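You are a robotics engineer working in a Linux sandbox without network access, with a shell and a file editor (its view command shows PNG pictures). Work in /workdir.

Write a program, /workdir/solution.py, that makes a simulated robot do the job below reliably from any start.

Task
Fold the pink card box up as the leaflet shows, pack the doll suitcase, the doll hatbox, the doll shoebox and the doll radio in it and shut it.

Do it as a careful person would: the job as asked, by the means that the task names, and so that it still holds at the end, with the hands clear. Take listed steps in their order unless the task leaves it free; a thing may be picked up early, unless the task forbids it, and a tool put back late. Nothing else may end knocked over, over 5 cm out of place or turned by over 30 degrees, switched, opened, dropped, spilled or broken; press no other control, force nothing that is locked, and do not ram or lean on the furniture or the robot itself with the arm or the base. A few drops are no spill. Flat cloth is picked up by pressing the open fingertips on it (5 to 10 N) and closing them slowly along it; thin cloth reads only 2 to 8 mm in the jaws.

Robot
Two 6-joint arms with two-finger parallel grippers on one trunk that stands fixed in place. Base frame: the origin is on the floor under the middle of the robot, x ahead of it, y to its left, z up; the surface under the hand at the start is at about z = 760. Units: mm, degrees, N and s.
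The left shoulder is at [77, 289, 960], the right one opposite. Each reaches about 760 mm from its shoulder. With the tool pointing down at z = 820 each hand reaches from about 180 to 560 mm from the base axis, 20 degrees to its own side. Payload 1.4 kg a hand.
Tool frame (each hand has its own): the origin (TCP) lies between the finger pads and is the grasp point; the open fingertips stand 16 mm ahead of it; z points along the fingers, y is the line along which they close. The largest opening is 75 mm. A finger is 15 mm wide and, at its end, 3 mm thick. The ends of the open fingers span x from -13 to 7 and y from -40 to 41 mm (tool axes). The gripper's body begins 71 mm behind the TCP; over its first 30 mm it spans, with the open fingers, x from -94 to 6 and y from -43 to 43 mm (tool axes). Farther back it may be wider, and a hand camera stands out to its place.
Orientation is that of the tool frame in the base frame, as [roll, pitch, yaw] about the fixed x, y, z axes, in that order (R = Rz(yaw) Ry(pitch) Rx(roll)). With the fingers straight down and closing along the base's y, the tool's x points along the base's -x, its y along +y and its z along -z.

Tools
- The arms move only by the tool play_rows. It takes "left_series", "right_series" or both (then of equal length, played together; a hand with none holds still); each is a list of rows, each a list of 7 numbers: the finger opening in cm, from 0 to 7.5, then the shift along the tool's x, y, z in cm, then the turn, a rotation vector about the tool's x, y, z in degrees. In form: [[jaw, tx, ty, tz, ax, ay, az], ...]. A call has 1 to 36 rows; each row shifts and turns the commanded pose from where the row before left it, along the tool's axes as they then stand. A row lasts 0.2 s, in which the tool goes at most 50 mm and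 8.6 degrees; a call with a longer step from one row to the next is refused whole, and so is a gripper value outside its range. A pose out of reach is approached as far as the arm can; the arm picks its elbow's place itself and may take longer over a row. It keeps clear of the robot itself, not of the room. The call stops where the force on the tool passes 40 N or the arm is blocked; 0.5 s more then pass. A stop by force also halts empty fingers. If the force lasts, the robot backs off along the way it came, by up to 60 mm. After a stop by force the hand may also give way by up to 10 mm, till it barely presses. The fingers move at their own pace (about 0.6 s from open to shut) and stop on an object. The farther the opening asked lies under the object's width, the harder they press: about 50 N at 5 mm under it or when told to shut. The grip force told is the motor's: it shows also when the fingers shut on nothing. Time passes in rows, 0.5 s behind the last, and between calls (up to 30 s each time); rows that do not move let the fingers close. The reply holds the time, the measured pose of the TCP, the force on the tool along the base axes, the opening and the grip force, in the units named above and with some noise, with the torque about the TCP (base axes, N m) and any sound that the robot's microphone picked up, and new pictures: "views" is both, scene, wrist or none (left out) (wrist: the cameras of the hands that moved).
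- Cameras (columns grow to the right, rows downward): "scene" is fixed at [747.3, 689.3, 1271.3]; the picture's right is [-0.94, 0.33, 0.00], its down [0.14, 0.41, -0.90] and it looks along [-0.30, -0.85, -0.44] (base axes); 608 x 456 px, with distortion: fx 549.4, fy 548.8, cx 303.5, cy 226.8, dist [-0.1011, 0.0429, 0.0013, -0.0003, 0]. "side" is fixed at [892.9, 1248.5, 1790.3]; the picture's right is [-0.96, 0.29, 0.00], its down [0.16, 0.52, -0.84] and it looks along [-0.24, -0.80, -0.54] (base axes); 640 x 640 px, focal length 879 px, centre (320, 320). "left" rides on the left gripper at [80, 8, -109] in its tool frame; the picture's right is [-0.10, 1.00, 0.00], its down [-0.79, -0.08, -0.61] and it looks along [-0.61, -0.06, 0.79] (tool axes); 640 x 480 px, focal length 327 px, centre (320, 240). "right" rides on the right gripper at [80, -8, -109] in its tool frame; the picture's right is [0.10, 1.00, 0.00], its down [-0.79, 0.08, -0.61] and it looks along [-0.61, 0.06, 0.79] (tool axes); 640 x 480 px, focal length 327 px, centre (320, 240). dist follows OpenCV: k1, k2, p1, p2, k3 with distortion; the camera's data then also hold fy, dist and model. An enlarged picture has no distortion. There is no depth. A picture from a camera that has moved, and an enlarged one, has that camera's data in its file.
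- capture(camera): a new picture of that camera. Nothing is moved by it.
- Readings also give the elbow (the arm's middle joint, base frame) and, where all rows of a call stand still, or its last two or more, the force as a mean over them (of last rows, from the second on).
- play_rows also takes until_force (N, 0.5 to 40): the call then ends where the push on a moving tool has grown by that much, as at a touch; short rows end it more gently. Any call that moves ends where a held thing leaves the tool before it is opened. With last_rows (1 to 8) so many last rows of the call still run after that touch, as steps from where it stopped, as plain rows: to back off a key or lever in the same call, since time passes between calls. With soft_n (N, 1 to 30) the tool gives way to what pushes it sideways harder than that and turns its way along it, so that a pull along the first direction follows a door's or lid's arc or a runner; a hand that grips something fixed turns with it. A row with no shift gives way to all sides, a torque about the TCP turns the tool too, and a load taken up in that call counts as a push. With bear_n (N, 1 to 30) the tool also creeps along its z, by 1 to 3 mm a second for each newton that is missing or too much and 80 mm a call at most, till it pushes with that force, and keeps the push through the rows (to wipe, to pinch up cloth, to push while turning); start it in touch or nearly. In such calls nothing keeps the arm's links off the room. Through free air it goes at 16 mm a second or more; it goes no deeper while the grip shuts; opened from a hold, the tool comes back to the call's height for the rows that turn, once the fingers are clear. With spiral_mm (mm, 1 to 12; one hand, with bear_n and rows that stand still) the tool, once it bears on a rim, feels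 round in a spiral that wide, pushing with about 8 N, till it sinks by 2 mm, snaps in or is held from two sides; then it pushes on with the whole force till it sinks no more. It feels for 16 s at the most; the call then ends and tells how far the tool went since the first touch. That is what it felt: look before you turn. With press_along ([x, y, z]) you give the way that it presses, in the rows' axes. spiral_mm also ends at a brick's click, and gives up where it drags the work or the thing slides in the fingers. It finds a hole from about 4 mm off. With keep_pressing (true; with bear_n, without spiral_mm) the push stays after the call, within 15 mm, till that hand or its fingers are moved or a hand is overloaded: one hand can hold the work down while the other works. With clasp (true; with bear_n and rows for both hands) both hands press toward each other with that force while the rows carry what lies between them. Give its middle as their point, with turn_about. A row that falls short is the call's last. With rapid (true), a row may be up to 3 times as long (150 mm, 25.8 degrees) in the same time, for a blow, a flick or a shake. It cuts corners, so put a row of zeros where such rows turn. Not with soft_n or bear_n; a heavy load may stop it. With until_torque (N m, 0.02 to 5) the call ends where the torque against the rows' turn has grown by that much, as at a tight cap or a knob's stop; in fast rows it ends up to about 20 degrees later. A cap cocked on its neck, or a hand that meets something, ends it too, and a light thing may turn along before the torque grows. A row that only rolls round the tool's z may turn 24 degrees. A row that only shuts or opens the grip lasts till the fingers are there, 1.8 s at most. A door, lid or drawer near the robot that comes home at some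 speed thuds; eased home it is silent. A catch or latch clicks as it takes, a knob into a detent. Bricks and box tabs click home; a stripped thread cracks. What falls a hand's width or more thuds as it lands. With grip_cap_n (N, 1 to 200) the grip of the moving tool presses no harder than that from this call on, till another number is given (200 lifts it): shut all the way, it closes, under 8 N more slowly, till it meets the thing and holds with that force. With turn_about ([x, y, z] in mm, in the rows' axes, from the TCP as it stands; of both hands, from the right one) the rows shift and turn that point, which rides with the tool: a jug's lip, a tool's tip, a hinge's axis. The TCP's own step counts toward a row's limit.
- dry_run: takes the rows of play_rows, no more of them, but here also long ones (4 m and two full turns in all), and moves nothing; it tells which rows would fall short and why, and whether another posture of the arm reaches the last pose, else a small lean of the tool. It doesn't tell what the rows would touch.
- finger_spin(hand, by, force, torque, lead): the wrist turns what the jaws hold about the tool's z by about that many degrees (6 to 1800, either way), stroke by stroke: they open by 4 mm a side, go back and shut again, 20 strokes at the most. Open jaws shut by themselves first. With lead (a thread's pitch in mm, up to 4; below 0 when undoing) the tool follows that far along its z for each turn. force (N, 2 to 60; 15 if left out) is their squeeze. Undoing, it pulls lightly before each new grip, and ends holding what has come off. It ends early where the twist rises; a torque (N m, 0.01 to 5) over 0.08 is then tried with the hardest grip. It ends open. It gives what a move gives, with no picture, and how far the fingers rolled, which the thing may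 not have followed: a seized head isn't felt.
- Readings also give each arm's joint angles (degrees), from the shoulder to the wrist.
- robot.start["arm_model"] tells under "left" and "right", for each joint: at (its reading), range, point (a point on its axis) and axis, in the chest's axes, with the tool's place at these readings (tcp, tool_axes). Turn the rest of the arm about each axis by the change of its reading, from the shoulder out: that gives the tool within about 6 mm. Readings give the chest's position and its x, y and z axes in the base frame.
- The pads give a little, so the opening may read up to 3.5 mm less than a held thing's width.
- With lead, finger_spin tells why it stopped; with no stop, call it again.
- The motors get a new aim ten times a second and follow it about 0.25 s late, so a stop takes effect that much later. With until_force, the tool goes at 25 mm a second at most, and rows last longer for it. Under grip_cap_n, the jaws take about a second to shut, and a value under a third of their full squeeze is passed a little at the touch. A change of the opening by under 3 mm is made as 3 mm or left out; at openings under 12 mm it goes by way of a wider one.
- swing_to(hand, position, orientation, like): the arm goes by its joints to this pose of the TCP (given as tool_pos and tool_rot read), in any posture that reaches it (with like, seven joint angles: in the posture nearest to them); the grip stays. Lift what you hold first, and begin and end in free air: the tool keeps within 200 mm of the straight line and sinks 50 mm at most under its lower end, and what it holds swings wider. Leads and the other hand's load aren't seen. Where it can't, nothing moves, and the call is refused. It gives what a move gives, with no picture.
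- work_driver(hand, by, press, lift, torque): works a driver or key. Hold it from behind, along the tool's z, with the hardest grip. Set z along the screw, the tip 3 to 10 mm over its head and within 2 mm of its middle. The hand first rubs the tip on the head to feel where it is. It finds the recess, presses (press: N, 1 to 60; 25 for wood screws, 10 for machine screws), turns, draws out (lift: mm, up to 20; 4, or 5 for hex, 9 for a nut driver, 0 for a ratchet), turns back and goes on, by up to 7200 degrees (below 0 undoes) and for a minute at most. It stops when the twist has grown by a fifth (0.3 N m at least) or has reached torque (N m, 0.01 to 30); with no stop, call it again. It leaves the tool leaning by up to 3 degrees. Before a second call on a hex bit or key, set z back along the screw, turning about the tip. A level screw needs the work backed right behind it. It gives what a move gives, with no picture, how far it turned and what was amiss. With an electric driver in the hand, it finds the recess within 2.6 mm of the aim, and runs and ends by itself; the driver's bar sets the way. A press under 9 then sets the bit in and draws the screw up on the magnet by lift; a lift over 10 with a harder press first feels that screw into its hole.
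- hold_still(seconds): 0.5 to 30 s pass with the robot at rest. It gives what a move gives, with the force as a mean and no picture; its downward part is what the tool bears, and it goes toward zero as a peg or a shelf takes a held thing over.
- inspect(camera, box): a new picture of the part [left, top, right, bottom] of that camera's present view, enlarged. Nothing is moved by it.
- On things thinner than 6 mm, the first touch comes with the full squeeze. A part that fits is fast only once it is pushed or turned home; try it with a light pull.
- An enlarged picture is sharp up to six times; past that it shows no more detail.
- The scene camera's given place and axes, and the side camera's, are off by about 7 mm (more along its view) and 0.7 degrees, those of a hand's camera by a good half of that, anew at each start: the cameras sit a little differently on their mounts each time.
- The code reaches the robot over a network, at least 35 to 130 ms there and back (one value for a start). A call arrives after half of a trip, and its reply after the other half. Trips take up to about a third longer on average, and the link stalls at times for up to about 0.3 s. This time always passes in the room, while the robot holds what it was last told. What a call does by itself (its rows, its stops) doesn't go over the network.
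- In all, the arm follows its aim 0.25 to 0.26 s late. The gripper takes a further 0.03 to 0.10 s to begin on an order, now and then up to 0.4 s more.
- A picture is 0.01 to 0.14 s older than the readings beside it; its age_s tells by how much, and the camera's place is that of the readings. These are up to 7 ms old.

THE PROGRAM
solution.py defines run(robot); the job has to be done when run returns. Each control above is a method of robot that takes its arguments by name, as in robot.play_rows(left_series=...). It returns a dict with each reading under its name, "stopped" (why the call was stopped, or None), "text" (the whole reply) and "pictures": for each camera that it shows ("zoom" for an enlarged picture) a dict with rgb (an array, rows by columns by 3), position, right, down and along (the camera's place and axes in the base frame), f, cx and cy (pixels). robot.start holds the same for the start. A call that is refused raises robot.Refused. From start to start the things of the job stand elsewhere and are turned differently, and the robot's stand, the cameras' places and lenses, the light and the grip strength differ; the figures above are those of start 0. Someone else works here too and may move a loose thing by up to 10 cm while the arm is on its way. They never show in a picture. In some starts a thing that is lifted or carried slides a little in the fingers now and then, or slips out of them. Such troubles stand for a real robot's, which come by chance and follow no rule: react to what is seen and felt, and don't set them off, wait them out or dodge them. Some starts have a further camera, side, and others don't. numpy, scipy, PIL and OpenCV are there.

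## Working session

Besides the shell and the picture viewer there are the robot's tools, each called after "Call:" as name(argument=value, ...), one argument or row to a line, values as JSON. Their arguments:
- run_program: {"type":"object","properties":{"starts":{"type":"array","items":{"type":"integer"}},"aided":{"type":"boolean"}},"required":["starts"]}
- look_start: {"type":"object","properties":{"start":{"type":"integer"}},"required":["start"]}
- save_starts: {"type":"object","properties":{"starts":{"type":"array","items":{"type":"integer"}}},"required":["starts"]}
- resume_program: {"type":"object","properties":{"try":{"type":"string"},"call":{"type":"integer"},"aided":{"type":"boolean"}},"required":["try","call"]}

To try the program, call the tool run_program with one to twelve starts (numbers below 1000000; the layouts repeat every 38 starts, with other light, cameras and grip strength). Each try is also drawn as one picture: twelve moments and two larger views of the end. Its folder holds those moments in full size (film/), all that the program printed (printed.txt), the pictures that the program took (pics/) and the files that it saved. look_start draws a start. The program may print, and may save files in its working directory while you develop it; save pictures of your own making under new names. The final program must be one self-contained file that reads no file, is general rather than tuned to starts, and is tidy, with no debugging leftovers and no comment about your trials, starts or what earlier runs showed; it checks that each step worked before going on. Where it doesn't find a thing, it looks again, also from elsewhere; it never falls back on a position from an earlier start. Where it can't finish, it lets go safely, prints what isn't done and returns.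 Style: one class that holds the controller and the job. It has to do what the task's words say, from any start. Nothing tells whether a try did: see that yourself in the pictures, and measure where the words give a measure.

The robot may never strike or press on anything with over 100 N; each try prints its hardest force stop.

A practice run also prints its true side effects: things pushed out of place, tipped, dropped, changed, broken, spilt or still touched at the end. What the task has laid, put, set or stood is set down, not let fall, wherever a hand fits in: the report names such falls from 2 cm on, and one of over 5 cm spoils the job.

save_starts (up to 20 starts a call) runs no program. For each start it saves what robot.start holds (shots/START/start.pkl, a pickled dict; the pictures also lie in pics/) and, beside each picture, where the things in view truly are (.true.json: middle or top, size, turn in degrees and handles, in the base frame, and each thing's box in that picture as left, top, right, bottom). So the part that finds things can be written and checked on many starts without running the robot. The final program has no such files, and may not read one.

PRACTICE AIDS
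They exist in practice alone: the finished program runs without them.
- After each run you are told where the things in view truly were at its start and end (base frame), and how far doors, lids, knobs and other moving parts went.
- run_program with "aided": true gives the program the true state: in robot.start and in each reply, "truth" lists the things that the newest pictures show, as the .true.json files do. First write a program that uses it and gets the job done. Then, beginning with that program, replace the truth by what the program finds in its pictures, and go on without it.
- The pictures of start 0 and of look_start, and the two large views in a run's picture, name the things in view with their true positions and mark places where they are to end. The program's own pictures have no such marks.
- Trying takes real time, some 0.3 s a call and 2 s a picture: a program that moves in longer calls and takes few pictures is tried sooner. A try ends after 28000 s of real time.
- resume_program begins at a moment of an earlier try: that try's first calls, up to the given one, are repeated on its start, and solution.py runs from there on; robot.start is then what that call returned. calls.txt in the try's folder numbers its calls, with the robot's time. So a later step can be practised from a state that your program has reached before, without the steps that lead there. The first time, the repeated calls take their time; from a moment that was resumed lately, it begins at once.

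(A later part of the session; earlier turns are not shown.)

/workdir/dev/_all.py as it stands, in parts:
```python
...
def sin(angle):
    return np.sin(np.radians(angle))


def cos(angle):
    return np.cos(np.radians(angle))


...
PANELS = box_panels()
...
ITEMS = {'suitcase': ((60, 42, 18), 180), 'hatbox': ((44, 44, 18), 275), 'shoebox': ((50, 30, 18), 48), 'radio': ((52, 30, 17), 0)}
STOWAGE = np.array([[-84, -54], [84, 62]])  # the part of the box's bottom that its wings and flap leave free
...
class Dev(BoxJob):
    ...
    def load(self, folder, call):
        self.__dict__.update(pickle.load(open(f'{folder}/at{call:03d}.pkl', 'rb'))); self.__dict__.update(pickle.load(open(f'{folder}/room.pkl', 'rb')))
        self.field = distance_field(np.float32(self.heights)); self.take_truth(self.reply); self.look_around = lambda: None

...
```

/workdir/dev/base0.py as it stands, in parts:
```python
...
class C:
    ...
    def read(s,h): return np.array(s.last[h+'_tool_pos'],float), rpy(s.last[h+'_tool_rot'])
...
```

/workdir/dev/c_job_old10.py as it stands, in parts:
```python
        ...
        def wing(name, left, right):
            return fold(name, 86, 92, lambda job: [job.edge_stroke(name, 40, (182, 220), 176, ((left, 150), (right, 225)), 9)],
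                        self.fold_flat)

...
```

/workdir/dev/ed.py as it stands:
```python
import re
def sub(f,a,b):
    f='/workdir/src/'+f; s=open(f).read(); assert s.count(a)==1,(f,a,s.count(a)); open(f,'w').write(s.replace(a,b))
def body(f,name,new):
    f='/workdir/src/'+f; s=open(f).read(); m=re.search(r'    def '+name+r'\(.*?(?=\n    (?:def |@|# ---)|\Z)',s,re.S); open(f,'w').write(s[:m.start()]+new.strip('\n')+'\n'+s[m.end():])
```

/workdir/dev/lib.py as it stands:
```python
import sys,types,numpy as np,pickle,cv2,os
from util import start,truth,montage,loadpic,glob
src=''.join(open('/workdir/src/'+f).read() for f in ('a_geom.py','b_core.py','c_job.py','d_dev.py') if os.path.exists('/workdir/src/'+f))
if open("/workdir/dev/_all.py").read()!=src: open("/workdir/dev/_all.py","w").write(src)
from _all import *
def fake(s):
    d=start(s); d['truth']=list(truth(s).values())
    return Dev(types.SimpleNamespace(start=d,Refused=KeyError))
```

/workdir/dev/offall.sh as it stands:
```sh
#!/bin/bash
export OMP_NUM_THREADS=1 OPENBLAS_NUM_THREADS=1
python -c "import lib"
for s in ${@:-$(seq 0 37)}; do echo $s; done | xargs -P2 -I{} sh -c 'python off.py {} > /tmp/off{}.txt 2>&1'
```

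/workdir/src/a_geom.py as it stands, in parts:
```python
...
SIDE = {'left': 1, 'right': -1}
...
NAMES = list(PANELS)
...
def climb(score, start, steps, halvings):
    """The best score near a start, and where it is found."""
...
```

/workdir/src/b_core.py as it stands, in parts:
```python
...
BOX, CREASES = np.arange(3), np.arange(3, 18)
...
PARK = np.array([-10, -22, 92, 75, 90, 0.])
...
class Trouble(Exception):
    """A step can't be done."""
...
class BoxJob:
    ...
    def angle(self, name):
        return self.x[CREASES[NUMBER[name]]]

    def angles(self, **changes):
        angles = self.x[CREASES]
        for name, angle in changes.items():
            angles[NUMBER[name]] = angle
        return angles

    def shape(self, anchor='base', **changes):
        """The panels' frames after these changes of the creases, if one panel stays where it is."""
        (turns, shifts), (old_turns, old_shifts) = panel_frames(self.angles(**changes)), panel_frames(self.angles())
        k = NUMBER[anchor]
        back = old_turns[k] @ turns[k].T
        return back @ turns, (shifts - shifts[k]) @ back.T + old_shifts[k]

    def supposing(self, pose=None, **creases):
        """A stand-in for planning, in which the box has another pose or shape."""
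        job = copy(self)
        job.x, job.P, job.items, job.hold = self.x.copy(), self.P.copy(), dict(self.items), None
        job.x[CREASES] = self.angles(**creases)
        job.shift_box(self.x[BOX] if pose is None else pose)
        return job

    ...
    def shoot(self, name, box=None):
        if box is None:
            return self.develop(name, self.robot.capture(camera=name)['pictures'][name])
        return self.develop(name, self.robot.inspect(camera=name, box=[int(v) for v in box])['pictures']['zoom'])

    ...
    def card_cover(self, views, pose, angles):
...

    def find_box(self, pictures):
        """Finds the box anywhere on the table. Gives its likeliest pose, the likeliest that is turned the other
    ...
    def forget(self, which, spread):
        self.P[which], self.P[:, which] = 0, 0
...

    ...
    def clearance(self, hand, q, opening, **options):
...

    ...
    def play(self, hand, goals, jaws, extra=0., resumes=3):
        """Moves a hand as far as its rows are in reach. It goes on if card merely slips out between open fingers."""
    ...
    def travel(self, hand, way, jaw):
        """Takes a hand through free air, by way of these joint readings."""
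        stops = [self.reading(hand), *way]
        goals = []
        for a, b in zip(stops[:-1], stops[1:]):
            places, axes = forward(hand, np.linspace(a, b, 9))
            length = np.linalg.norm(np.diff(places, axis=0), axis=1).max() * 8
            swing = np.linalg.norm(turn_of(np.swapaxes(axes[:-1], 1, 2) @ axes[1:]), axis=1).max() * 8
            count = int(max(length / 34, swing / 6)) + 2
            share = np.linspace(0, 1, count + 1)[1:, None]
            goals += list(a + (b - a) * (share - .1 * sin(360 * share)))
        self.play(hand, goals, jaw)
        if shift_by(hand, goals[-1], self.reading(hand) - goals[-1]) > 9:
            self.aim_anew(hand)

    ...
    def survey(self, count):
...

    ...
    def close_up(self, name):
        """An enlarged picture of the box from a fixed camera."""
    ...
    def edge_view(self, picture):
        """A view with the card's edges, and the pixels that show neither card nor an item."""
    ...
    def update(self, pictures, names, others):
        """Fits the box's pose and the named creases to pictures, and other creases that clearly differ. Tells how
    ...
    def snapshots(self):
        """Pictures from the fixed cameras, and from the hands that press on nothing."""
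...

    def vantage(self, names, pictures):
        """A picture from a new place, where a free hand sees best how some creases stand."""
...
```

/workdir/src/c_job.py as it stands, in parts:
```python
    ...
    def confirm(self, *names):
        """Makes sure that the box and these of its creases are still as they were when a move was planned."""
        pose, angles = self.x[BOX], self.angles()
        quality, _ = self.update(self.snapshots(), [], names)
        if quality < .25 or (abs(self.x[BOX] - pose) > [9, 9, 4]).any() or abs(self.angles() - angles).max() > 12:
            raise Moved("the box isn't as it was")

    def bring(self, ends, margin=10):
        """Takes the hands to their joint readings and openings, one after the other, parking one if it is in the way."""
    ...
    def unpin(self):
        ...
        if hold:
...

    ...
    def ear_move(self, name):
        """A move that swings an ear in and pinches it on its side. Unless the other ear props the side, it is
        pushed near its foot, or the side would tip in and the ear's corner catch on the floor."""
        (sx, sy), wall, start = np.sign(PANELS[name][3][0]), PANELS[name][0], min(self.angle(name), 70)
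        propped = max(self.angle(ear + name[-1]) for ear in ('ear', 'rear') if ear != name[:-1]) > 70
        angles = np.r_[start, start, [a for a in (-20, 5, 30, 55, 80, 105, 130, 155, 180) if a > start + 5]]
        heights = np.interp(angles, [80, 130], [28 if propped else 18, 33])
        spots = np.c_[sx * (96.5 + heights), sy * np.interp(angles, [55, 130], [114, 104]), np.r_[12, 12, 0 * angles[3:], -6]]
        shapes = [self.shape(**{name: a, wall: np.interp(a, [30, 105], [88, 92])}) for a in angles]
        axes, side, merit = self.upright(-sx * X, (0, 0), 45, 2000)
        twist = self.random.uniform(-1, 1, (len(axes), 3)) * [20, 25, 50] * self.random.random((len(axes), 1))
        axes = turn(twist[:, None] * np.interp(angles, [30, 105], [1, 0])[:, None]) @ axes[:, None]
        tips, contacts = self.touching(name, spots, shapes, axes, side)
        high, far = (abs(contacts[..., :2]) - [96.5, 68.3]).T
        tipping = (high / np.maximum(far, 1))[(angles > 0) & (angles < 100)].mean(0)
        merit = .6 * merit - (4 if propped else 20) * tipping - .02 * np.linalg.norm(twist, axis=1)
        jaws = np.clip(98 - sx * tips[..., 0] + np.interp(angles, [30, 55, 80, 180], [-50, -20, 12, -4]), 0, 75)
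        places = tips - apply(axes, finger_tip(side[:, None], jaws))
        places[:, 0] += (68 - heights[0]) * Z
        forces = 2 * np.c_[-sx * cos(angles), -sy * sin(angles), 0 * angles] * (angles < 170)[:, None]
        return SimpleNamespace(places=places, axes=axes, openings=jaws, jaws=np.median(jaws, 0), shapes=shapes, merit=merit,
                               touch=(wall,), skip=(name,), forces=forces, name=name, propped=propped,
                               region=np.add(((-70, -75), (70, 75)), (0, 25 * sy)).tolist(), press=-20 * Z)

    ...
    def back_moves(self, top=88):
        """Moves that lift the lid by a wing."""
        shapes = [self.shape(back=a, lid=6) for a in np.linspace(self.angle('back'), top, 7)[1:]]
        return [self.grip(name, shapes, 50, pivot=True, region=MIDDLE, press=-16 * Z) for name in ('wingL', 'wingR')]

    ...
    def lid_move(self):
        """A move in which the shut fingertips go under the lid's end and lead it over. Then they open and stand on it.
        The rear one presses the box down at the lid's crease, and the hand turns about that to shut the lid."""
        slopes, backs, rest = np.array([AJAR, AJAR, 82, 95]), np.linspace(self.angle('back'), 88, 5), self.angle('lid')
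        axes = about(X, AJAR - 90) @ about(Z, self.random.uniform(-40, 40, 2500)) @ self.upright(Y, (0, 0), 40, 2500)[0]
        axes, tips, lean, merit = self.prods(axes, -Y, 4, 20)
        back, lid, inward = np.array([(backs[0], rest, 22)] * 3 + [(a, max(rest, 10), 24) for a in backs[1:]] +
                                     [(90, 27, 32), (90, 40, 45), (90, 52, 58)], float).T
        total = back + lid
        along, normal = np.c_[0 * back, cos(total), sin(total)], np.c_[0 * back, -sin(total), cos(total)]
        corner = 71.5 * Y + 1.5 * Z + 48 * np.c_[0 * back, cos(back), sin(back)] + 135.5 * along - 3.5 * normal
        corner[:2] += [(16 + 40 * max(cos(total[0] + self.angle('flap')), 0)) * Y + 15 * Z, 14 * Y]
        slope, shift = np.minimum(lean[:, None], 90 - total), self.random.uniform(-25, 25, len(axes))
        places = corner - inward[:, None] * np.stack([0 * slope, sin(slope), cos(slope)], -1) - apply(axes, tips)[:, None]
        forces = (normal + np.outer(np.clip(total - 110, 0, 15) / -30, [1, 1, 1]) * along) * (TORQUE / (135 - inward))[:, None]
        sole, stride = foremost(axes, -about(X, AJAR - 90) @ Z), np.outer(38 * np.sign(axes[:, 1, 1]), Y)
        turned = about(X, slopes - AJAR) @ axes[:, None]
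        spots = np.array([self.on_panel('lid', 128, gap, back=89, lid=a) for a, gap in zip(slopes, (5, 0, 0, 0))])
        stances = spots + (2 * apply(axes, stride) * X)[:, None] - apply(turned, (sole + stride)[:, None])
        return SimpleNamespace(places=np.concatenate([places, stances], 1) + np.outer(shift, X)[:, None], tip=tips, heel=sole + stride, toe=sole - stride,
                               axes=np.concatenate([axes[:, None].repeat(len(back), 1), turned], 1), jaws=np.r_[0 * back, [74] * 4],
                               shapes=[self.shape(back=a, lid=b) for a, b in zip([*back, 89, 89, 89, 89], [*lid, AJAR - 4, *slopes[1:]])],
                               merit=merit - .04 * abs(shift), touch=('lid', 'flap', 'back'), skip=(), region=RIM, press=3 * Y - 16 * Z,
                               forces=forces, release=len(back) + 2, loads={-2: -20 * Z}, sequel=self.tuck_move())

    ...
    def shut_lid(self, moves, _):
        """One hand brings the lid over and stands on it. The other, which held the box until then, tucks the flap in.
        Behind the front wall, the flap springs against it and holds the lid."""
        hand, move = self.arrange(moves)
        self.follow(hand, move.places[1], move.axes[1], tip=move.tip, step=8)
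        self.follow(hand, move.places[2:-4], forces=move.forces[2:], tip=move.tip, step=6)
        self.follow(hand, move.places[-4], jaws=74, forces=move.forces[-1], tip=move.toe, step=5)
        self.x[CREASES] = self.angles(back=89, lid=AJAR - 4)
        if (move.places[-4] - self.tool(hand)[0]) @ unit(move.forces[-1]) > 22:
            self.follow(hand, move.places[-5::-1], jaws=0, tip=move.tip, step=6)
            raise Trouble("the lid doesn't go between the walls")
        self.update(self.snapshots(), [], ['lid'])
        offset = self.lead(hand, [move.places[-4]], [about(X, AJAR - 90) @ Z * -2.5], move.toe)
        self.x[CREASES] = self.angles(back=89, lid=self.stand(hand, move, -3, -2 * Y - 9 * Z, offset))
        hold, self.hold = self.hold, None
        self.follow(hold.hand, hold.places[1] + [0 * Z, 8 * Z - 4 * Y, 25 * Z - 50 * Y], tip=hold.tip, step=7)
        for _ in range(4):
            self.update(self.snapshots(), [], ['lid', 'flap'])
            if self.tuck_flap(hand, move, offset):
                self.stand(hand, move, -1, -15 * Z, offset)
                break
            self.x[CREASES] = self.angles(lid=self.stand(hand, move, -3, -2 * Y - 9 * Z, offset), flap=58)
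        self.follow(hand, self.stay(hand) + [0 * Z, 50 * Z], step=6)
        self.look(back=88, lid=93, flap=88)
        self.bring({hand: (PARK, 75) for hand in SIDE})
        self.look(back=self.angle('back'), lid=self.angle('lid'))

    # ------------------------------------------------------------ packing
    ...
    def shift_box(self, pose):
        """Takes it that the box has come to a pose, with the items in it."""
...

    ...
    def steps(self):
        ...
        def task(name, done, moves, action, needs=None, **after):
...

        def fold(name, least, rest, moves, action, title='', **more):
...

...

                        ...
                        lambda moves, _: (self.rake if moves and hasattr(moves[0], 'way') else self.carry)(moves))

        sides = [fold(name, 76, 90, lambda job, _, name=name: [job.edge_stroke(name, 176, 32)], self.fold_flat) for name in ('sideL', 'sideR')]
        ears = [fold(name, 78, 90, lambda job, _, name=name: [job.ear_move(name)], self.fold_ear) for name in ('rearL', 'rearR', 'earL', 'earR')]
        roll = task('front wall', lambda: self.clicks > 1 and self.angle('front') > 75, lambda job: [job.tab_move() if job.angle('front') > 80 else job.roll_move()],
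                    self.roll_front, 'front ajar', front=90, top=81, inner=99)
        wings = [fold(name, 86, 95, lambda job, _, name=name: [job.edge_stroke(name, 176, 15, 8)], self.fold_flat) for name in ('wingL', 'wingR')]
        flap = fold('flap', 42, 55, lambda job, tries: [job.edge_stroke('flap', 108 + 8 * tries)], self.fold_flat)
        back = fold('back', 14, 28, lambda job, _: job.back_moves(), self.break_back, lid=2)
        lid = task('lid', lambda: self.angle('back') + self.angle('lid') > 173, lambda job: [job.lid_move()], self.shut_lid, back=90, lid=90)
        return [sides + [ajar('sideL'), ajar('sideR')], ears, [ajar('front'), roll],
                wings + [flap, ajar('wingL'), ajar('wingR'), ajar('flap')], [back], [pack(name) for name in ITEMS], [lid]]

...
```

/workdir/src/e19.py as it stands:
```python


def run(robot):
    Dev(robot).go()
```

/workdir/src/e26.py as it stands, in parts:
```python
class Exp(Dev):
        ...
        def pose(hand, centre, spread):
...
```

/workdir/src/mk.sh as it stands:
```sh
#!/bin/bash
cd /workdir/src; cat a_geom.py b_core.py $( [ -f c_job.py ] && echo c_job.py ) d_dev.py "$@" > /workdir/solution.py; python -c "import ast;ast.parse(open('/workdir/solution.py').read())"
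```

```bash
cd /workdir/runs && for d in 077_start3 077_start6 077_start7 077_start8 077_start9 076_start5 076_start4; do echo "== $d"; awk '/STEP/{s=($2 ~ /ear/); if(s) n=$2} s&&/fold_ear/{f=$0} s&&/look/&&f{print n, substr($0,index($0,"n"),90); f=""}' $d/log.txt | sed 's/off \[[^]]*\]//' | cut -c1-100; done; grep -hE "item suitcase|STEP|TROUB" 077_start9/log.txt | tail -32 | cut -c1-150
```

```text
== 077_start3
rearR n3 q53   earR:-37/-42 rearR:94/94 
earL n3 q53 ['earL']  earL:90/100 
earR n3 q54   earR:94/94 
rearL n3 q52   rearL:89/93 
== 077_start6
rearL n3 q40 ['rearL']  rearL:94/93 
rearR n3 q43   rearR:93/93 
earL n3 q46   earL:93/93 
earR n3 q43   earR:92/92 
== 077_start7
rearL n3 q54   rearL:26/26 
rearR n3 q50 ['rearR']  sideR:100/89 rearR:88/94 
earL n3 q51   earL:94/94 
rearL n3 q51 ['rearL']  rearL:36/37 
rearL n3 q51   rearL:94/94 
earR n3 q48   earR:93/93 
== 077_start8
rearL n3 q55   sideL:78/83 rearL:99/93 
rearR n3 q54   rearR:94/93 sideL:78/83 rearL:99/93 
earL n3 q52   earL:92/92 rearL:98/93 
earR n3 q51   earR:93/93 
== 077_start9
rearL n3 q48   rearR:-37/-43 rearL:-11/-11 
rearR n3 q48   rearR:94/93 
earL n3 q51   earL:92/93 
earR n3 q47   earR:62/62 
rearL n3 q44 ['rearL']  rearL:16/18 
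earR n3 q40   earR:63/62 rearR:141/93 
rearL n3 q37   rearR:141/80 rearL:97/94 
earR n3 q41   earR:93/92 
== 076_start5
rearL n3 q55   earR:-38/-42 rearL:92/94 
rearR n3 q55   rearR:92/92 
earL n3 q53 ['earL']  earL:94/92 
earR n3 q53   earR:48/48 
earR n3 q52   earR:92/93 
== 076_start4
rearL n3 q50 ['rearL']  wingR:120/1 rearL:36/37 
rearR n3 q47 ['rearR']  rearR:97/94 
earL n3 q56   earL:92/93 rearL:29/37 
rearL n3 q47 ['rearL']  wingR:118/1 rearL:168/38 
earR n3 q52   earR:95/95 
rearL n3 q44 ['rearL']  wingR:118/1 rearL:98/94 
      STEP wingL
      STEP flap ajar
      STEP wingL
      STEP flap ajar
      STEP wingL
      STEP flap ajar
      STEP wingL ajar
      STEP wingL
      STEP flap ajar
      STEP flap
      STEP back
      STEP back
      STEP back
      STEP back
      STEP back
      STEP suitcase
   item suitcase True [567. 216.  44.   4.] off [9. 5.] 0 z 773.0 tilt 0
   item suitcase True [566. 216.  44.   4.] off [8. 5.] 0 z 773.0 tilt 0
   item suitcase True [306.6 -23.3 664.5   3.5] off [5.6 1.7] 0 z 772.0 tilt 0
      STEP hatbox
      STEP shoebox
      STEP radio
      STEP suitcase
   item suitcase True [304.6 -23.3 664.5   3.5] off [3.6 1.7] 0 z 772.0 tilt 0
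   item suitcase True [305.6 -24.3 663.5   3.5] off [4.6 0.7] -1 z 772.0 tilt 0
   item suitcase True [315.3 -34.9 702.6   3.5] off [ 4.3 -1.9] 1 z 772.0 tilt 0
      STEP lid
      STEP lid
      STEP lid
      STEP lid
      STEP lid
      STEP lid
```

```bash
cd /workdir/runs && for d in 077_start9 077_start7 076_start5; do echo "== $d"; awk '/STEP/{s=($2 ~ /ear/); n=$2} s&&(/chose/||/fold_ear/){print n, $0}' $d/log.txt | sed -e 's/  */ /g' -e 's/t=.*//' -e 's/hold.*//' -e 's/fold_ear//' | cut -c1-140; done
```

```text
== 077_start9
rearL chose left q [ 35.9 52.9 81.5 6.7 112.5 25.8] lean 47 at [-138. 78.1 29. ] 
rearL 270 l  tip [-145.7 86.2 17.7] err [-1.3 -0.8 -1. ] F [ 0.6 -1.5 -0.1] w 0.0 
rearL 272 l  tip [-101.6 31.3 28. ] err [-2.2 -1.7 -7.4] F [-0.1 1.1 -1.2] w 0.0 sideL=96 rearL=-11 
rearL 274 l  tip [-100.1 30.5 65.7] err [-4.1 -2.5 -5.8] F [ 0.3 -0.2 -1.2] w 12.5 sideL=92 
rearR chose right q [ -0.7 24. 127.1 19.4 74.9 58.7] lean 19 at [144.2 94.9 32.6] 
rearR 295 r  tip [140.2 95.4 18.6] err [0.8 0.8 0.2] F [-0.1 0. 0.8] w 0.0 
rearR 297 r  tip [96.1 34.6 32.2] err [-3.3 1.3 -3. ] F [-3. -0.5 0.8] w 8.3 sideR=89 rearR=172 
rearR 299 r  tip [96.4 33.7 71.4] err [0.4 0.3 0.2] F [-1.9 0.1 -1.4] w 12.0 sideR=85 rearR=93 
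earL chose left q [ 17.3 32.2 113.4 12.4 67.1 -0.2] lean 33 at [-150.3 -92.7 31. ] 
earL 318 l  tip [-146.7 -86.1 16.1] err [ 0.5 -1.1 -2.4] F [-0.1 0.2 2.3] w 0.0 
earL 320 l  tip [-96.7 -35. 36.4] err [ 2.8 -2.8 1. ] F [ 0.4 -2.5 -0.1] w 7.0 sideL=89 earL=172 
earL 322 l  tip [-97.1 -34.2 67.5] err [-1.1 -2. -3.9] F [ 0.8 -0.4 -1.7] w 11.5 sideL=85 earL=93 
earR chose right q [ 42.8 7.9 139.7 24.4 96.1 65.5] lean 11 at [145.3 -89.6 43.2] 
earR 343 r  tip [144.8 -87.3 27.5] err [ 1.7 0.3 -0.9] F [-0.3 0.7 0.6] w 0.0 
earR 345 r  tip [ 91.1 -50. 44.3] err [ -8.4 -18.1 9.2] F [-1.6 -3. 3.2] w 0.0 earR=116 box [ 404. -61. -124.] 
earR 347 r  tip [ 89.9 -34.2 71.4] err [ 0.9 -2.3 0.3] F [ 0.4 -0.5 -0.9] w 11.8 sideR=75 earR=62 
rearL chose left q [ 36.6 59.5 64.2 23. 119.1 39.2] lean 46 at [-131.6 98.2 39.4] 
rearL 370 l  tip [-137.3 104.6 29.8] err [ 1.4 -1.7 0.9] F [-0.2 0.8 0.2] w 0.0 
rearL 372 l  tip [-98.1 29. 27. ] err [ 1.3 -4. -8.5] F [1.3 4.6 0.2] w 2.2 sideL=90 rearL=18 box [ 402. -61. -123.] 
rearL 374 l  tip [-92.4 30.7 66.3] err [-3.4 -2.4 -5.1] F [ 0.3 -3. -1.8] w 11.8 sideL=91 
earR chose right q [ 44.6 32.7 104.4 56.3 93.9 79.3] lean 13 at [ 77. -121.9 46.2] 
earR 405 r  tip [ 81.6 -121.3 32.1] err [1.1 0.2 0.5] F [-0.1 0.4 0.8] w 12.0 
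earR 407 r  tip [113.5 -58.2 40.1] err [ 14. -26.3 4.9] F [-0.8 -4.3 3.2] w 0.0 sideR=66 earR=82 box [ 412. -59. -118.] 
earR 409 r  tip [ 88.3 -33.5 71.8] err [-0.7 -1.6 0.6] F [ 0.1 -0.4 -1.1] w 11.8 sideR=89 earR=62 box [ 418. -58. -116.] 
rearL chose left q [ 34.5 62.2 56.3 30.4 93.7 -35.4] lean 35 at [-108.8 110.6 42.1] 
rearL 430 l  tip [-108.5 117.8 29. ] err [ 0.1 -1.3 -0.8] F [-0.5 0.5 0.6] w 0.0 
rearL 432 l  tip [-95.6 32.8 25.8] err [ 3.8 -0.3 -9.6] F [ 2.9 4.9 -1.4] w 8.3 sideL=88 rearL=172 box [ 416. -59. -115.] 
rearL 434 l  tip [-90.5 32.7 68.1] err [-1.5 -0.3 -3.3] F [-0.2 0.2 -1.4] w 11.5 rearL=94 
earR chose right q [ 37.7 27.5 112.9 43.8 88.1 57. ] lean 3 at [ 80.3 -119.9 45.3] 
earR chose right q [ 36.4 18.2 129.5 25.5 81.2 71.4] lean 11 at [ 82.9 -118.9 43.5] 
earR 474 r  tip [ 82.5 -119.8 29.6] err [2.5 0.1 0.8] F [-0.3 -0.1 0.2] w 15.0 
earR 476 r  tip [ 97.3 -37.9 35.4] err [-2.2 -6. 0.3] F [-2.1 -2. -2.4] w 7.7 sideR=87 earR=172 
earR 478 r  tip [ 88.6 -31.6 71.8] err [-0.4 0.2 0.7] F [ 0.7 -1. -1.5] w 11.5 sideR=91 earR=92 
== 077_start7
rearL chose right q [15.1 50.6 82. 32.1 70.1 67.8] lean 25 at [-147.8 86.7 31.4] 
rearL 265 r  tip [-151.4 89.3 14.2] err [ 2.3 5.1 -3.6] F [ 0.5 -0.3 1.5] w 0.0 sideL=84 
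rearL 267 r  tip [-97.8 38. 34.2] err [ 1.6 4.6 -0.9] F [2.4 0.6 1.2] w 2.1 sideL=90 rearL=26 
rearL 269 r  tip [-93.6 36.9 64.9] err [ 2.4 3.6 -6.1] F [ 1.6 -1. -0.5] w 11.8 
rearR chose right q [-15.1 14.4 139.6 24. 77.3 57.9] lean 13 at [143.1 95.5 33. ] 
rearR 290 r  tip [142.8 97.7 15.7] err [ 2.9 3.2 -2.6] F [-0.7 0.7 0.2] w 0.0 
rearR 292 r  tip [94.8 40.4 29.6] err [-4.7 7.1 -5.5] F [-2.6 2.8 1.1] w 6.8 sideR=89 earR=-37 rearR=172 
rearR 294 r  tip [97.7 36.3 68. ] err [ 1.7 3. -3.1] F [-0. 0.3 -0.8] w 12.3 rearR=94 
earL chose left q [ 27.9 26.8 132.8 -17.7 64.8 -3.9] lean 47 at [-145.7 -103.5 29. ] 
earL 320 l  tip [-142.7 -93.9 18.3] err [ 0. -1. -0.5] F [0. 0. 1.8] w 0.0 
earL 322 l  tip [-96.2 -33. 38.9] err [ 3.2 -0.7 3.4] F [ 0.9 -5.2 2.1] w 7.4 earL=172 
earL 324 l  tip [-95.6 -31.5 70.7] err [ 0.4 0.8 -0.8] F [-0.4 -0.5 -1. ] w 12.2 sideL=86 earL=94 
rearL chose right q [14.9 55. 64.3 61.7 89.1 66. ] lean 0 at [-96.1 119.1 45. ] 
rearL 343 r  tip [-94.1 123. 28.1] err [ 2.1 4. -1.9] F [ 0.1 -0.4 0.7] w 0.0 
rearL 345 r  tip [-97.6 37. 33.7] err [ 1.8 3.6 -1.4] F [ 2.5 -0.1 1. ] w 2.3 sideL=90 rearL=37 
rearL 347 r  tip [-86.3 35.6 64.4] err [ 2.7 2.2 -6.8] F [ 0.5 0.5 -1.1] w 11.6 sideL=91 
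rearL chose right q [ 6.1 40. 100. 25.8 68.7 78.4] lean 26 at [-82. 121.2 43.5] 
rearL 360 r  tip [-85.2 122.1 25.6] err [ 3. 2.9 -4.4] F [-0.1 -0.2 1.1] w 0.0 
rearL 362 r  tip [-95.3 40.9 28.5] err [ 4.2 7.5 -6.5] F [ 3.7 -0.4 0.6] w 6.7 sideL=89 rearL=172 
rearL 364 r  tip [-85.6 37.6 64.1] err [ 3.4 4.2 -7. ] F [-0.5 0.5 -1.2] w 12.3 sideL=92 rearL=94 
earR chose right q [ 39.3 40.7 92.8 45.5 88.4 -89.3] lean 2 at [-95.3 6.2 35. ] 
earR chose right q [ 29.4 4.8 145.4 33.9 86.9 89.5] lean 4 at [140.6 -92.1 43.4] 
earR 410 r  tip [143.2 -94.2 27.6] err [ 2. -1.2 -0.8] F [-0.1 0.8 1.2] w 0.0 
earR 412 r  tip [ 97.4 -38.2 33. ] err [-2. -6.4 -2. ] F [-3. -0.9 -1.5] w 7.8 fron
earR 414 r  tip [ 88.5 -33.1 71.6] err [-0.5 -1.3 0.6] F [-1.2 0.3 -1.5] w 12.2 sideR=91 earR=93 
== 076_start5
rearL chose left q [ 36.2 37.7 102.2 14. 89.8 59.6] lean 26 at [-150. 85.5 32. ] 
rearL 224 l  tip [-145. 86.5 16.8] err [-0.9 -2. -1.7] F [-1.7 -1.5 1.2] w 0.0 
rearL 226 l  tip [-94.7 34.7 26.8] err [ 4.7 1.7 -8.6] F [ 6.5 2.6 -0.5] w 7.9 sideL=88 rearL=172 
rearL 228 l  tip [-97.9 33.6 66.7] err [-1.9 0.6 -4.7] F [ 0.7 -0.2 -1.3] w 12.2 sideL=83 rearL=94 
rearR chose right q [ 7. 46.1 84.5 31.3 91.4 -64.8] lean 16 at [158.6 70.1 32.2] 
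rearR 251 r  tip [159.9 76.4 18.5] err [-0.5 2.5 0.7] F [0.8 0.8 1.7] w 0.0 
rearR 255 r  tip [101.8 45. 35. ] err [ 2.5 11.7 -0.2] F [0.5 1.4 0.6] w 5.0 fron
rearR 257 r  tip [96.1 34.5 67.5] err [ 0.1 1.2 -3.7] F [ 0.2 -0.5 -0.7] w 11.5 rearR=92 
earL chose left q [ 61. 31.2 108.4 16. 76. -56.5] lean 27 at [-151.3 -84.4 41.9] 
earL 280 l  tip [-145.6 -89.8 27.4] err [-0.4 -2.5 -1.2] F [0.1 0.9 1. ] w 0.0 
earL 282 l  tip [-95.6 -38.4 32.2] err [ 3.8 -5.1 -3. ] F [ 4. -0.5 0.3] w 6.9 sideL=89 earL=172 
earL 284 l  tip [-88.9 -36.3 69.2] err [ 0.1 -3. -2.1] F [-5.8 -1.3 -0.9] w 12.2 sideL=91 earL=93 
earR chose right q [ -2.2 11.6 140.6 0.7 90.7 -63.8] lean 25 at [143. -90.9 41.9] 
earR 310 r  tip [144.8 -83.6 27.4] err [-1.3 1.7 -1. ] F [-0.1 0.2 1.4] w 0.0 
earR 312 r  tip [ 91.6 -76.8 41.7] err [ -7.8 -44.9 6.5] F [-1.6 -7.5 4.9] w 0.0 sideR=89 earR=89 
earR 314 r  tip [ 90.1 -31.9 69.1] err [ 1.1 0. -2.1] F [ 0.7 -0.1 -0.9] w 11.5 sideR=91 earR=48 box [ 415. -185. -63.] 
earR chose right q [ 1.2 27.2 114.1 43. 91.1 -29.1] lean 6 at [ 87.3 -122.5 45. ] 
earR 324 r  tip [ 85.2 -122.2 28.8] err [-1.5 1.9 -1.3] F [ 1.1 -0.5 1. ] w 0.0 
earR 326 r  tip [ 95.7 -32.4 36.8] err [-3.7 -0.6 1.8] F [-1.7 -3.8 0.9] w 8.5 sideR=89 earR=172 
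earR 328 r  tip [ 90.5 -30.1 69. ] err [ 1.5 1.8 -2.1] F [-0.5 -1.1 -1. ] w 11.7 sideR=91 earR=93 
```

```bash
cd /workdir/dev && python - <<'E'
from lib import *
for n in ('rearL','earL','wingL','flap','lid'): print(n,PANELS[n][1],PANELS[n][3].round(1).tolist())
print(STOWAGE, ITEMS)
E
grep -E "STEP|item |look|TROUB" ../runs/077_start9/log.txt | awk '/STEP suitcase/{c++} c>=1' | head -32 | cut -c1-130; cd ../runs/077_start9; python - <<'E'
import pickle,glob,numpy as np
np.set_printoptions(precision=1,suppress=True)
for f in sorted(glob.glob('at*.pkl'),key=lambda f:int(f[2:-4]))[-10:]:
    d=pickle.load(open(f,'rb')); x=d['x']; p=d['items']['suitcase']; a=np.radians(x[2]); v=p[:2]-x[:2]
    print(f,x[:3],np.array([np.cos(a)*v[0]+np.sin(a)*v[1],-np.sin(a)*v[0]+np.cos(a)*v[1],(p[2]-x[2])%360]))
E
```

```text
rearL [ 0.  68.3  1.5] [[-99.6, 124.0], [-132.8, 124.0], [-142.9, 104.0], [-142.9, 68.3], [-99.6, 68.3]]
earL [  0.  -68.3   1.5] [[-142.9, -68.3], [-142.9, -108.0], [-132.8, -128.3], [-99.6, -128.3], [-99.6, -68.3]]
wingL [-92.    0.    1.5] [[-92.0, 247.0], [-132.0, 231.4], [-132.0, 170.0], [-124.0, 153.0], [-115.5, 141.0], [-107.0, 131.0], [-99.0, 126.0], [-92.0, 125.0]]
flap [  0.  253.2   1.5] [[87.0, 253.2], [75.3, 293.5], [-75.3, 293.5], [-87.0, 253.2]]
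lid [  0.  119.5   1.5] [[92.0, 119.5], [92.0, 253.2], [-92.0, 253.2], [-92.0, 119.5]]
[[-84 -54]
 [ 84  62]] {'suitcase': ((60, 42, 18), 180), 'hatbox': ((44, 44, 18), 275), 'shoebox': ((50, 30, 18), 48), 'radio': ((52, 30, 17), 0)}
      STEP suitcase
   item suitcase True [567. 216.  44.   4.] off [9. 5.] 0 z 773.0 tilt 0
   item suitcase True [566. 216.  44.   4.] off [8. 5.] 0 z 773.0 tilt 0
   look 61 n4 q27  off [0.5 0.2 0.5] 
   item suitcase True [306.6 -23.3 664.5   3.5] off [5.6 1.7] 0 z 772.0 tilt 0
      STEP hatbox
   item hatbox True [496. 151.   0.   4.] off [5. 2.] -40 z 773.0 tilt 0
   item hatbox True [496. 151.   0.   4.] off [5. 2.] -40 z 773.0 tilt 0
   look 62 n4 q31  off [0.5 0.4 0.6] 
   item hatbox True [400.8 -11.7 660.5   3.5] off [7.8 1.3] -39 z 772.0 tilt 0
      STEP shoebox
   item shoebox True [620. 149.  35.   4.] off [6. 4.] 2 z 773.0 tilt 0
   item shoebox True [619. 150.  35.   4.] off [5. 5.] 2 z 773.0 tilt 0
   look 63 n4 q26  off [0.4 0.2 0.5] 
   item shoebox True [408.5 -67.9 389.1   3.5] off [8.5 0.1] 2 z 772.0 tilt 0
      STEP radio
   item radio True [548.  90.  49.   4.] off [5. 4.] 3 z 772.0 tilt 0
   item radio True [548.  92.  49.   4.] off [5. 6.] 3 z 772.0 tilt 0
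   look 64 n4 q31  off [0.5 0.3 0.6] 
   item radio True [313.1 -86.3 713.1   3.5] off [9.1 1.7] 3 z 771.0 tilt 0
      STEP suitcase
   item suitcase True [304.6 -23.3 664.5   3.5] off [3.6 1.7] 0 z 772.0 tilt 0
   item suitcase True [305.6 -24.3 663.5   3.5] off [4.6 0.7] -1 z 772.0 tilt 0
   look 65 n4 q28  off [0.5 0.5 0.6] 
   item suitcase True [315.3 -34.9 702.6   3.5] off [ 4.3 -1.9] 1 z 772.0 tilt 0
      STEP lid
      STEP lid
      STEP lid
   look 66 n4 q32  off [0.5 0.4 0.6] 
   look 67 n4 q35  off [ 1.5 -0.1  0.3] 
      STEP lid
      STEP lid
at771.pkl [ 486.6 -226.3  402.8] [356.8 268.3   2.2]
at804.pkl [ 486.7 -226.3  402.8] [356.8 268.3   2.2]
at870.pkl [358.9 -44.4 543.1] [-220.6 -245.9  221.9]
at897.pkl [358.9 -44.6 542.9] [-219.9 -246.7  222.1]
at930.pkl [358.6 -45.  542.9] [ 50.8 -24.4 121.6]
at963.pkl [358.7 -44.8 542.9] [ 50.9 -24.2 121.6]
at996.pkl [358.6 -45.  542.9] [ 50.8 -24.3 121.6]
at1028.pkl [358.7 -44.9 542.9] [ 50.9 -24.2 121.6]
at1057.pkl [358.7 -44.7 542.9] [ 42.8 -12.  159.7]
at1077.pkl [ 393.7 -146.3  742.6] [ 42.8 -12.  159.7]
```

```bash
cd /workdir/dev && python - <<'E'
from ed import *
body('b_core.py','look','''    def guess_lid(self, pictures):
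        """Takes the lid to stand as the card's outline in pictures suggests."""
        views, flap = [self.edge_view(picture) for picture in pictures], self.angle('flap') if self.angle('flap') < 75 else 55
        states = [self.angles(back=back, lid=lid, flap=88 if lid > 75 else flap)
                  for back, lid in ((0, 0), (30, 2), (45, 20), (50, 42), (68, 55), (88, 62), (88, 78), (88, 93))]
        self.x[CREASES] = max(states, key=lambda angles: climb(lambda pose: self.card_cover(views, pose, angles), self.x[BOX], [6, 6, 3], 0)[0])

    def look(self, **expected):
        """Brings the estimate up to date, after a step that should have left some creases at these angles. Where
        the pictures leave a doubt, more are taken from elsewhere."""
        self.x[CREASES] = self.angles(**expected)
        fast = ('front', 'top', 'inner', 'earL', 'earR', 'sideL', 'sideR') * (self.clicks > 1)
        fast += ('rearL', 'rearR', 'wingL', 'wingR', 'flap') * any(map(self.packed, self.items))
        names, others = [name for name in expected if name not in fast], [name for name in NAMES[1:] if name not in fast]
        pictures, before, quality = self.snapshots(), self.supposing(), 1
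        for count, least in enumerate((.2, .1, 0, 0)):
            self.x, self.P, self.items = before.x.copy(), before.P.copy(), dict(before.items)
            if count > 1 and quality < 0:
                self.shift_box(max(self.find_box(pictures)[0], key=lambda pose: cos(pose[2] - self.x[2])))
                self.forget(BOX, [6, 6, 2])
            if 'lid' in names:
                self.guess_lid(pictures)
            quality, doubtful = self.update(pictures, names, others)
            if quality > least and (not doubtful or count > 1):
                return
            if quality > .1:
                pictures += self.vantage(doubtful or names or ['base'], pictures)
            elif count < 3:
                self.unpin()
                pictures += self.survey(1 + count)
        raise Trouble("the box isn't to be made out")
''')
sub('b_core.py','''        self.play(hand, goals, jaw)
        if shift_by''','''        clear = np.min([self.clearance(hand, np.array(goals), opening) for opening in np.linspace(jaw, self.jaw[hand], 3)], 0)
        self.play(hand, goals, np.where(np.arange(len(goals)) < np.argmax(clear >= min(clear.max(), 10)), self.jaw[hand], jaw))
        if shift_by''')
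sub('b_core.py','''"""Takes a hand through free air, by way of these joint readings."""''','''"""Takes a hand through free air, by way of these joint readings. Its fingers move once they are clear."""''')
sub('c_job.py',"if quality < .25 or (abs","if quality < 0 or (abs")
sub('c_job.py',"[55, 130], [114, 104]","[55, 130], [112, 104]")
sub('c_job.py','''        shapes = [self.shape(back=a, lid=6) for a in np.linspace(self.angle('back'), top, 7)[1:]]
''','''        backs, lids = np.linspace(self.angle('back'), top, 7)[1:], [self.angle('lid') / 2 + 3] + [6] * 5
        shapes = [self.shape(back=a, lid=b) for a, b in zip(backs, lids)]
''')
sub('c_job.py','''"""Moves that lift the lid by a wing."""''','''"""Moves that lift the lid by a wing, in line with the back wall."""''')
sub('c_job.py',"""        back = fold('back', 14, 28, lambda job, _: job.back_moves(), self.break_back, lid=2)
""","""        back = task('back wall', lambda: self.angle('back') > (12 if self.angle('lid') < 42 else 80), lambda job: job.back_moves(),
                    self.break_back, back=28, lid=2)
""")
sub('c_job.py',"""[(90, 27, 32), (90, 40, 45), (90, 52, 58)], float).T""","""[(90, max(rest, b), c) for b, c in ((27, 32), (40, 45), (52, 58))], float).T""")
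sub('c_job.py',"""        self.look(back=88, lid=93, flap=88)
        self.bring({hand: (PARK, 75) for hand in SIDE})
        self.look(back=self.angle('back'), lid=self.angle('lid'))
""","""        self.look(back=88, lid=93)
        self.bring({hand: (PARK, 75) for hand in SIDE})
        self.look(back=88, lid=93)
""")
E
grep -n "def body" -A14 ed.py; grep -n "SWINGS" -B0 -A3 ../src/a_geom.py | head -12; grep -n "'lid'\]\|'lid', 'flap'" ../src/c_job.py | cut -c1-120
```

```text
4:def body(f,name,new):
5-    f='/workdir/src/'+f; s=open(f).read(); m=re.search(r'    def '+name+r'\(.*?(?=\n    (?:def |@|# ---)|\Z)',s,re.S); open(f,'w').write(s[:m.start()]+new.strip('\n')+'\n'+s[m.end():])
236:SWINGS = np.array([(-45, 175) if 'ear' in name else (0, 96 if name in ('front', 'back', 'lid') else 120) for name in NAMES])
237-TORQUE = 190.0  # N mm that it takes to fold a long crease
238-AJAR = 63  # the lid's angle while its flap is bent in
239-MIDDLE, RIM = ((-60, -55), (60, 55)), ((-40, -67), (40, -66.5))
484:        self.follow(hand, move.places[2:], move.axes[2:], forces=[1.7 * turns[NUMBER['lid']][:, 2] for turns, _ in m
516:                               merit=merit - .04 * abs(shift), touch=('lid', 'flap', 'back'), skip=(), region=RIM, p
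578:        self.update(self.snapshots(), [], ['lid'])
584:            self.update(self.snapshots(), [], ['lid', 'flap'])
```

```bash
cd /workdir/dev && python - <<'E'
from ed import *
sub('b_core.py',"""            if quality > .1:
                pictures += self.vantage(doubtful or names or ['base'], pictures)""","""            if quality > least:
                pictures += self.vantage(doubtful, pictures)""")
sub('b_core.py',"""            self.unpin()
            return self.survey(1)""","""            self.unpin()
            return self.survey(1) if len(self.idle_hands()) == 2 else []""")
body('b_core.py','snapshots','''    def idle_hands(self):
        """The hands that press on nothing."""
        return [hand for hand in SIDE if np.linalg.norm(self.force[hand]) < 3]

    def snapshots(self):
        """Pictures from the fixed cameras and the idle hands."""
        return [self.close_up(name) for name in self.fixed] + [self.shoot(hand) for hand in self.idle_hands()]
''')
E
time ./offall.sh 0 3 12 17 22 30 && python offsum.py 2>&1 | head -50; cat offsum.py
```

```text
0 siL siR reL reR eaL eaR >5 wiL wiR >19 fl >15 P P P P li DONE ('930', '66')
1 siL >3 siR reL reR eaL eaR >16 wiR wiL fl >17 ba P P P P li DONE ('840', '61')
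2 siL siR reL reR eaR >7 eaL >16 wiL wiR fl >18 ba P P P P !box_has_no_pla >3 li DONE ('817', '58')
3 siL siR reR eaL eaR >7 reL >13 wiR fl >2 >4 wiL >13 P P P P li DONE ('941', '125')
4 siL siR reL reR eaL eaR >3 >20 wiR wiL >21 fl ba P P P P li DONE ('871', '167')
5 siL siR reL reR eaL eaR wiL >17 wiR fl >10 >3 ba P P P P li DONE ('911', '147')
6 siL >4 siR reL reR eaL eaR >3 >21 wiR wiL >3 fl >20 ba P P P P >11 li DONE ('987', '117')
7 siL >3 siR reL reR eaL >1 eaR >20 wiL wiR fl >20 ba P P P P !box_has_no_pla >2 li DONE ('965', '90')
8 siL >5 siR reL reR eaL >3 eaR >16 wiR fl wiL >18 ba P P P P !box_has_no_pla >17 li DONE ('921', '137')
9 siL >5 siR reL reR eaL eaR wiR >13 fl >18 wiL ba P P P P >3 li DONE ('891', '113')
10 siL siR reR eaL eaR >5 reL >14 wiR fl >17 wiL >3 ba P P P P li DONE ('851', '124')
11 siL >6 siR reL reR eaL eaR >4 >23 wiR wiL fl >24 ba P P P P !box_has_no_pla >17 li DONE ('963', '122')
12 siL siR reL reR eaL eaR >17 wiR wiL fl >17 P P ra P P >3 li DONE ('928', '79')
13 siL >2 siR reL reR eaL >2 eaR >13 wiR fl >5 wiL >13 ba P P P P !box_has_no_pla >4 li DONE ('878', '144')
14 siL >9 siR reL reR eaL eaR >6 >16 wiL wiR fl >13 ba P P P P li DONE ('886', '108')
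15 siL siR reL reR eaL eaR >4 >12 wiR fl >6 wiL >9 >5 ba P P P P P >5 li DONE ('860', '140')
16 siL siR reR eaL eaR >5 reL wiL >15 wiR fl >11 ba P P P >5 P >4 li DONE ('920', '108')
17 siL >4 siR reL reR eaL >1 eaR >19 wiL wiR fl >22 P P P P >16 li DONE ('1008', '100')
18 siL >4 siR reL reR eaL eaR >12 wiR fl >13 wiL ba P P P P li DONE ('868', '105')
19 siL >2 siR reL reR eaL eaR >17 wiR wiL fl >16 ba P P P P P >3 li DONE ('897', '82')
20 siL siR reR eaL eaR >7 reL >1 >16 wiR wiL >1 fl >15 >2 ba P P P P li DONE ('868', '124')
21 siL >2 siR reL reR eaL >3 eaR >15 wiR wiL fl >17 ba P P P P >5 li DONE ('944', '88')
22 siL siR reL reR eaL eaR >7 >20 wiL wiR fl >9 P ra P P ra P li DONE ('1001', '63')
23 siL >4 siR reL reR eaL eaR >2 wiR >18 wiL fl >19 ba P P P P >15 li DONE ('930', '95')
24 siL siR reL reR eaL eaR >8 wiL >17 wiR fl >15 ba P P P P li DONE ('821', '58')
25 siL siR reL reR eaL eaR >16 wiR >2 wiL fl >16 >3 ba P P P P !box_has_no_pla >5 >5 li DONE ('833', '101')
26 siL >5 siR reL reR eaL eaR wiR >18 wiL fl >18 >3 ba P P P P >3 li DONE ('921', '75')
27 siL siR reL reR eaL eaR >17 wiR wiL >5 fl >15 ba P P P P li DONE ('801', '85')
28 siL siR reL reR eaL eaR >17 wiR wiL fl >16 ba P P P P >3 li DONE ('853', '73')
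29 siL siR reR reL eaL eaR >6 >16 wiL wiR fl >17 ba P P P P li DONE ('835', '68')
30 siL siR reL reR eaL eaR >22 fl >9 wiL wiR >12 P P ra P P >2 li DONE ('991', '83')
31 siL siR reL reR eaL eaR >2 >14 wiR fl >3 wiL >18 ba P P P P >5 li DONE ('868', '71')
32 siL siR reL reR eaL eaR wiR >18 wiL fl !box_has_no_pla >15 ba P P P P >4 li DONE ('867', '59')
33 siL siR reL reR eaL eaR wiL wiR >18 fl >17 >1 ba P P P P >1 li DONE ('880', '68')
34 siL siR reL reR eaL eaR wiR >19 wiL fl >16 >5 ba P P P P >2 li DONE ('844', '75')
35 siL siR reL reR eaL eaR >4 >18 wiL wiR fl >19 ba P P P P li DONE ('849', '54')
36 siR >2 siL reL reR eaL eaR >4 >12 wiR fl >2 >16 wiL ba P P P P li DONE ('844', '80')
37 siL >3 siR reL reR eaL eaR >3 >15 wiR fl >6 wiL >12 ba P P P P !box_has_no_pla >3 li DONE ('884', '103')
import re,sys
for s in (map(int,sys.argv[1:]) if sys.argv[1:] else range(38)):
    try: L=open(f'/tmp/off{s}.txt').read().split('\n')
    except: continue
    o=[]
    for l in L:
        w=l.split()
        if not w: continue
        if w[0]=='slide': x=f'>{w[w.index("in")+1]}'
        elif len(w)>1 and w[1]=='ok': x=w[0][:2]+w[0][-1]*(w[0][-1] in 'LR')
        elif w[0]=='carried': x='P'
        elif w[0]=='TROUBLE': x='!'+l.split(']')[1][5:19].replace(' ','_')
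        elif w[0]=='Traceback': x='CRASH'
        elif l.startswith('the box is'): x='DONE'
        else: continue
        if not o or x!=o[-1] or x[0] in 'P>': o.append(x)
    t=re.findall(r't=(\d+) real (\d+)','\n'.join(L))
    print(s,' '.join(o),t[-1] if t else '')
real	4m55.344s
user	8m8.202s
sys	0m24.595s
```

```bash
cd /workdir/src && sed -i 's/t'"'"'\] > 2100/t'"'"'] > 2000/' d_dev.py && ./mk.sh e19.py && python -c "import ast;ast.parse(open('/workdir/solution.py').read())" && cd ../dev && (nohup nice ./offall.sh 1 2 4 5 6 7 8 9 10 11 13 14 15 16 18 19 20 21 23 24 25 26 27 28 29 31 32 33 34 35 36 37 >/dev/null 2>&1 &)
```

```text
(no output)
```

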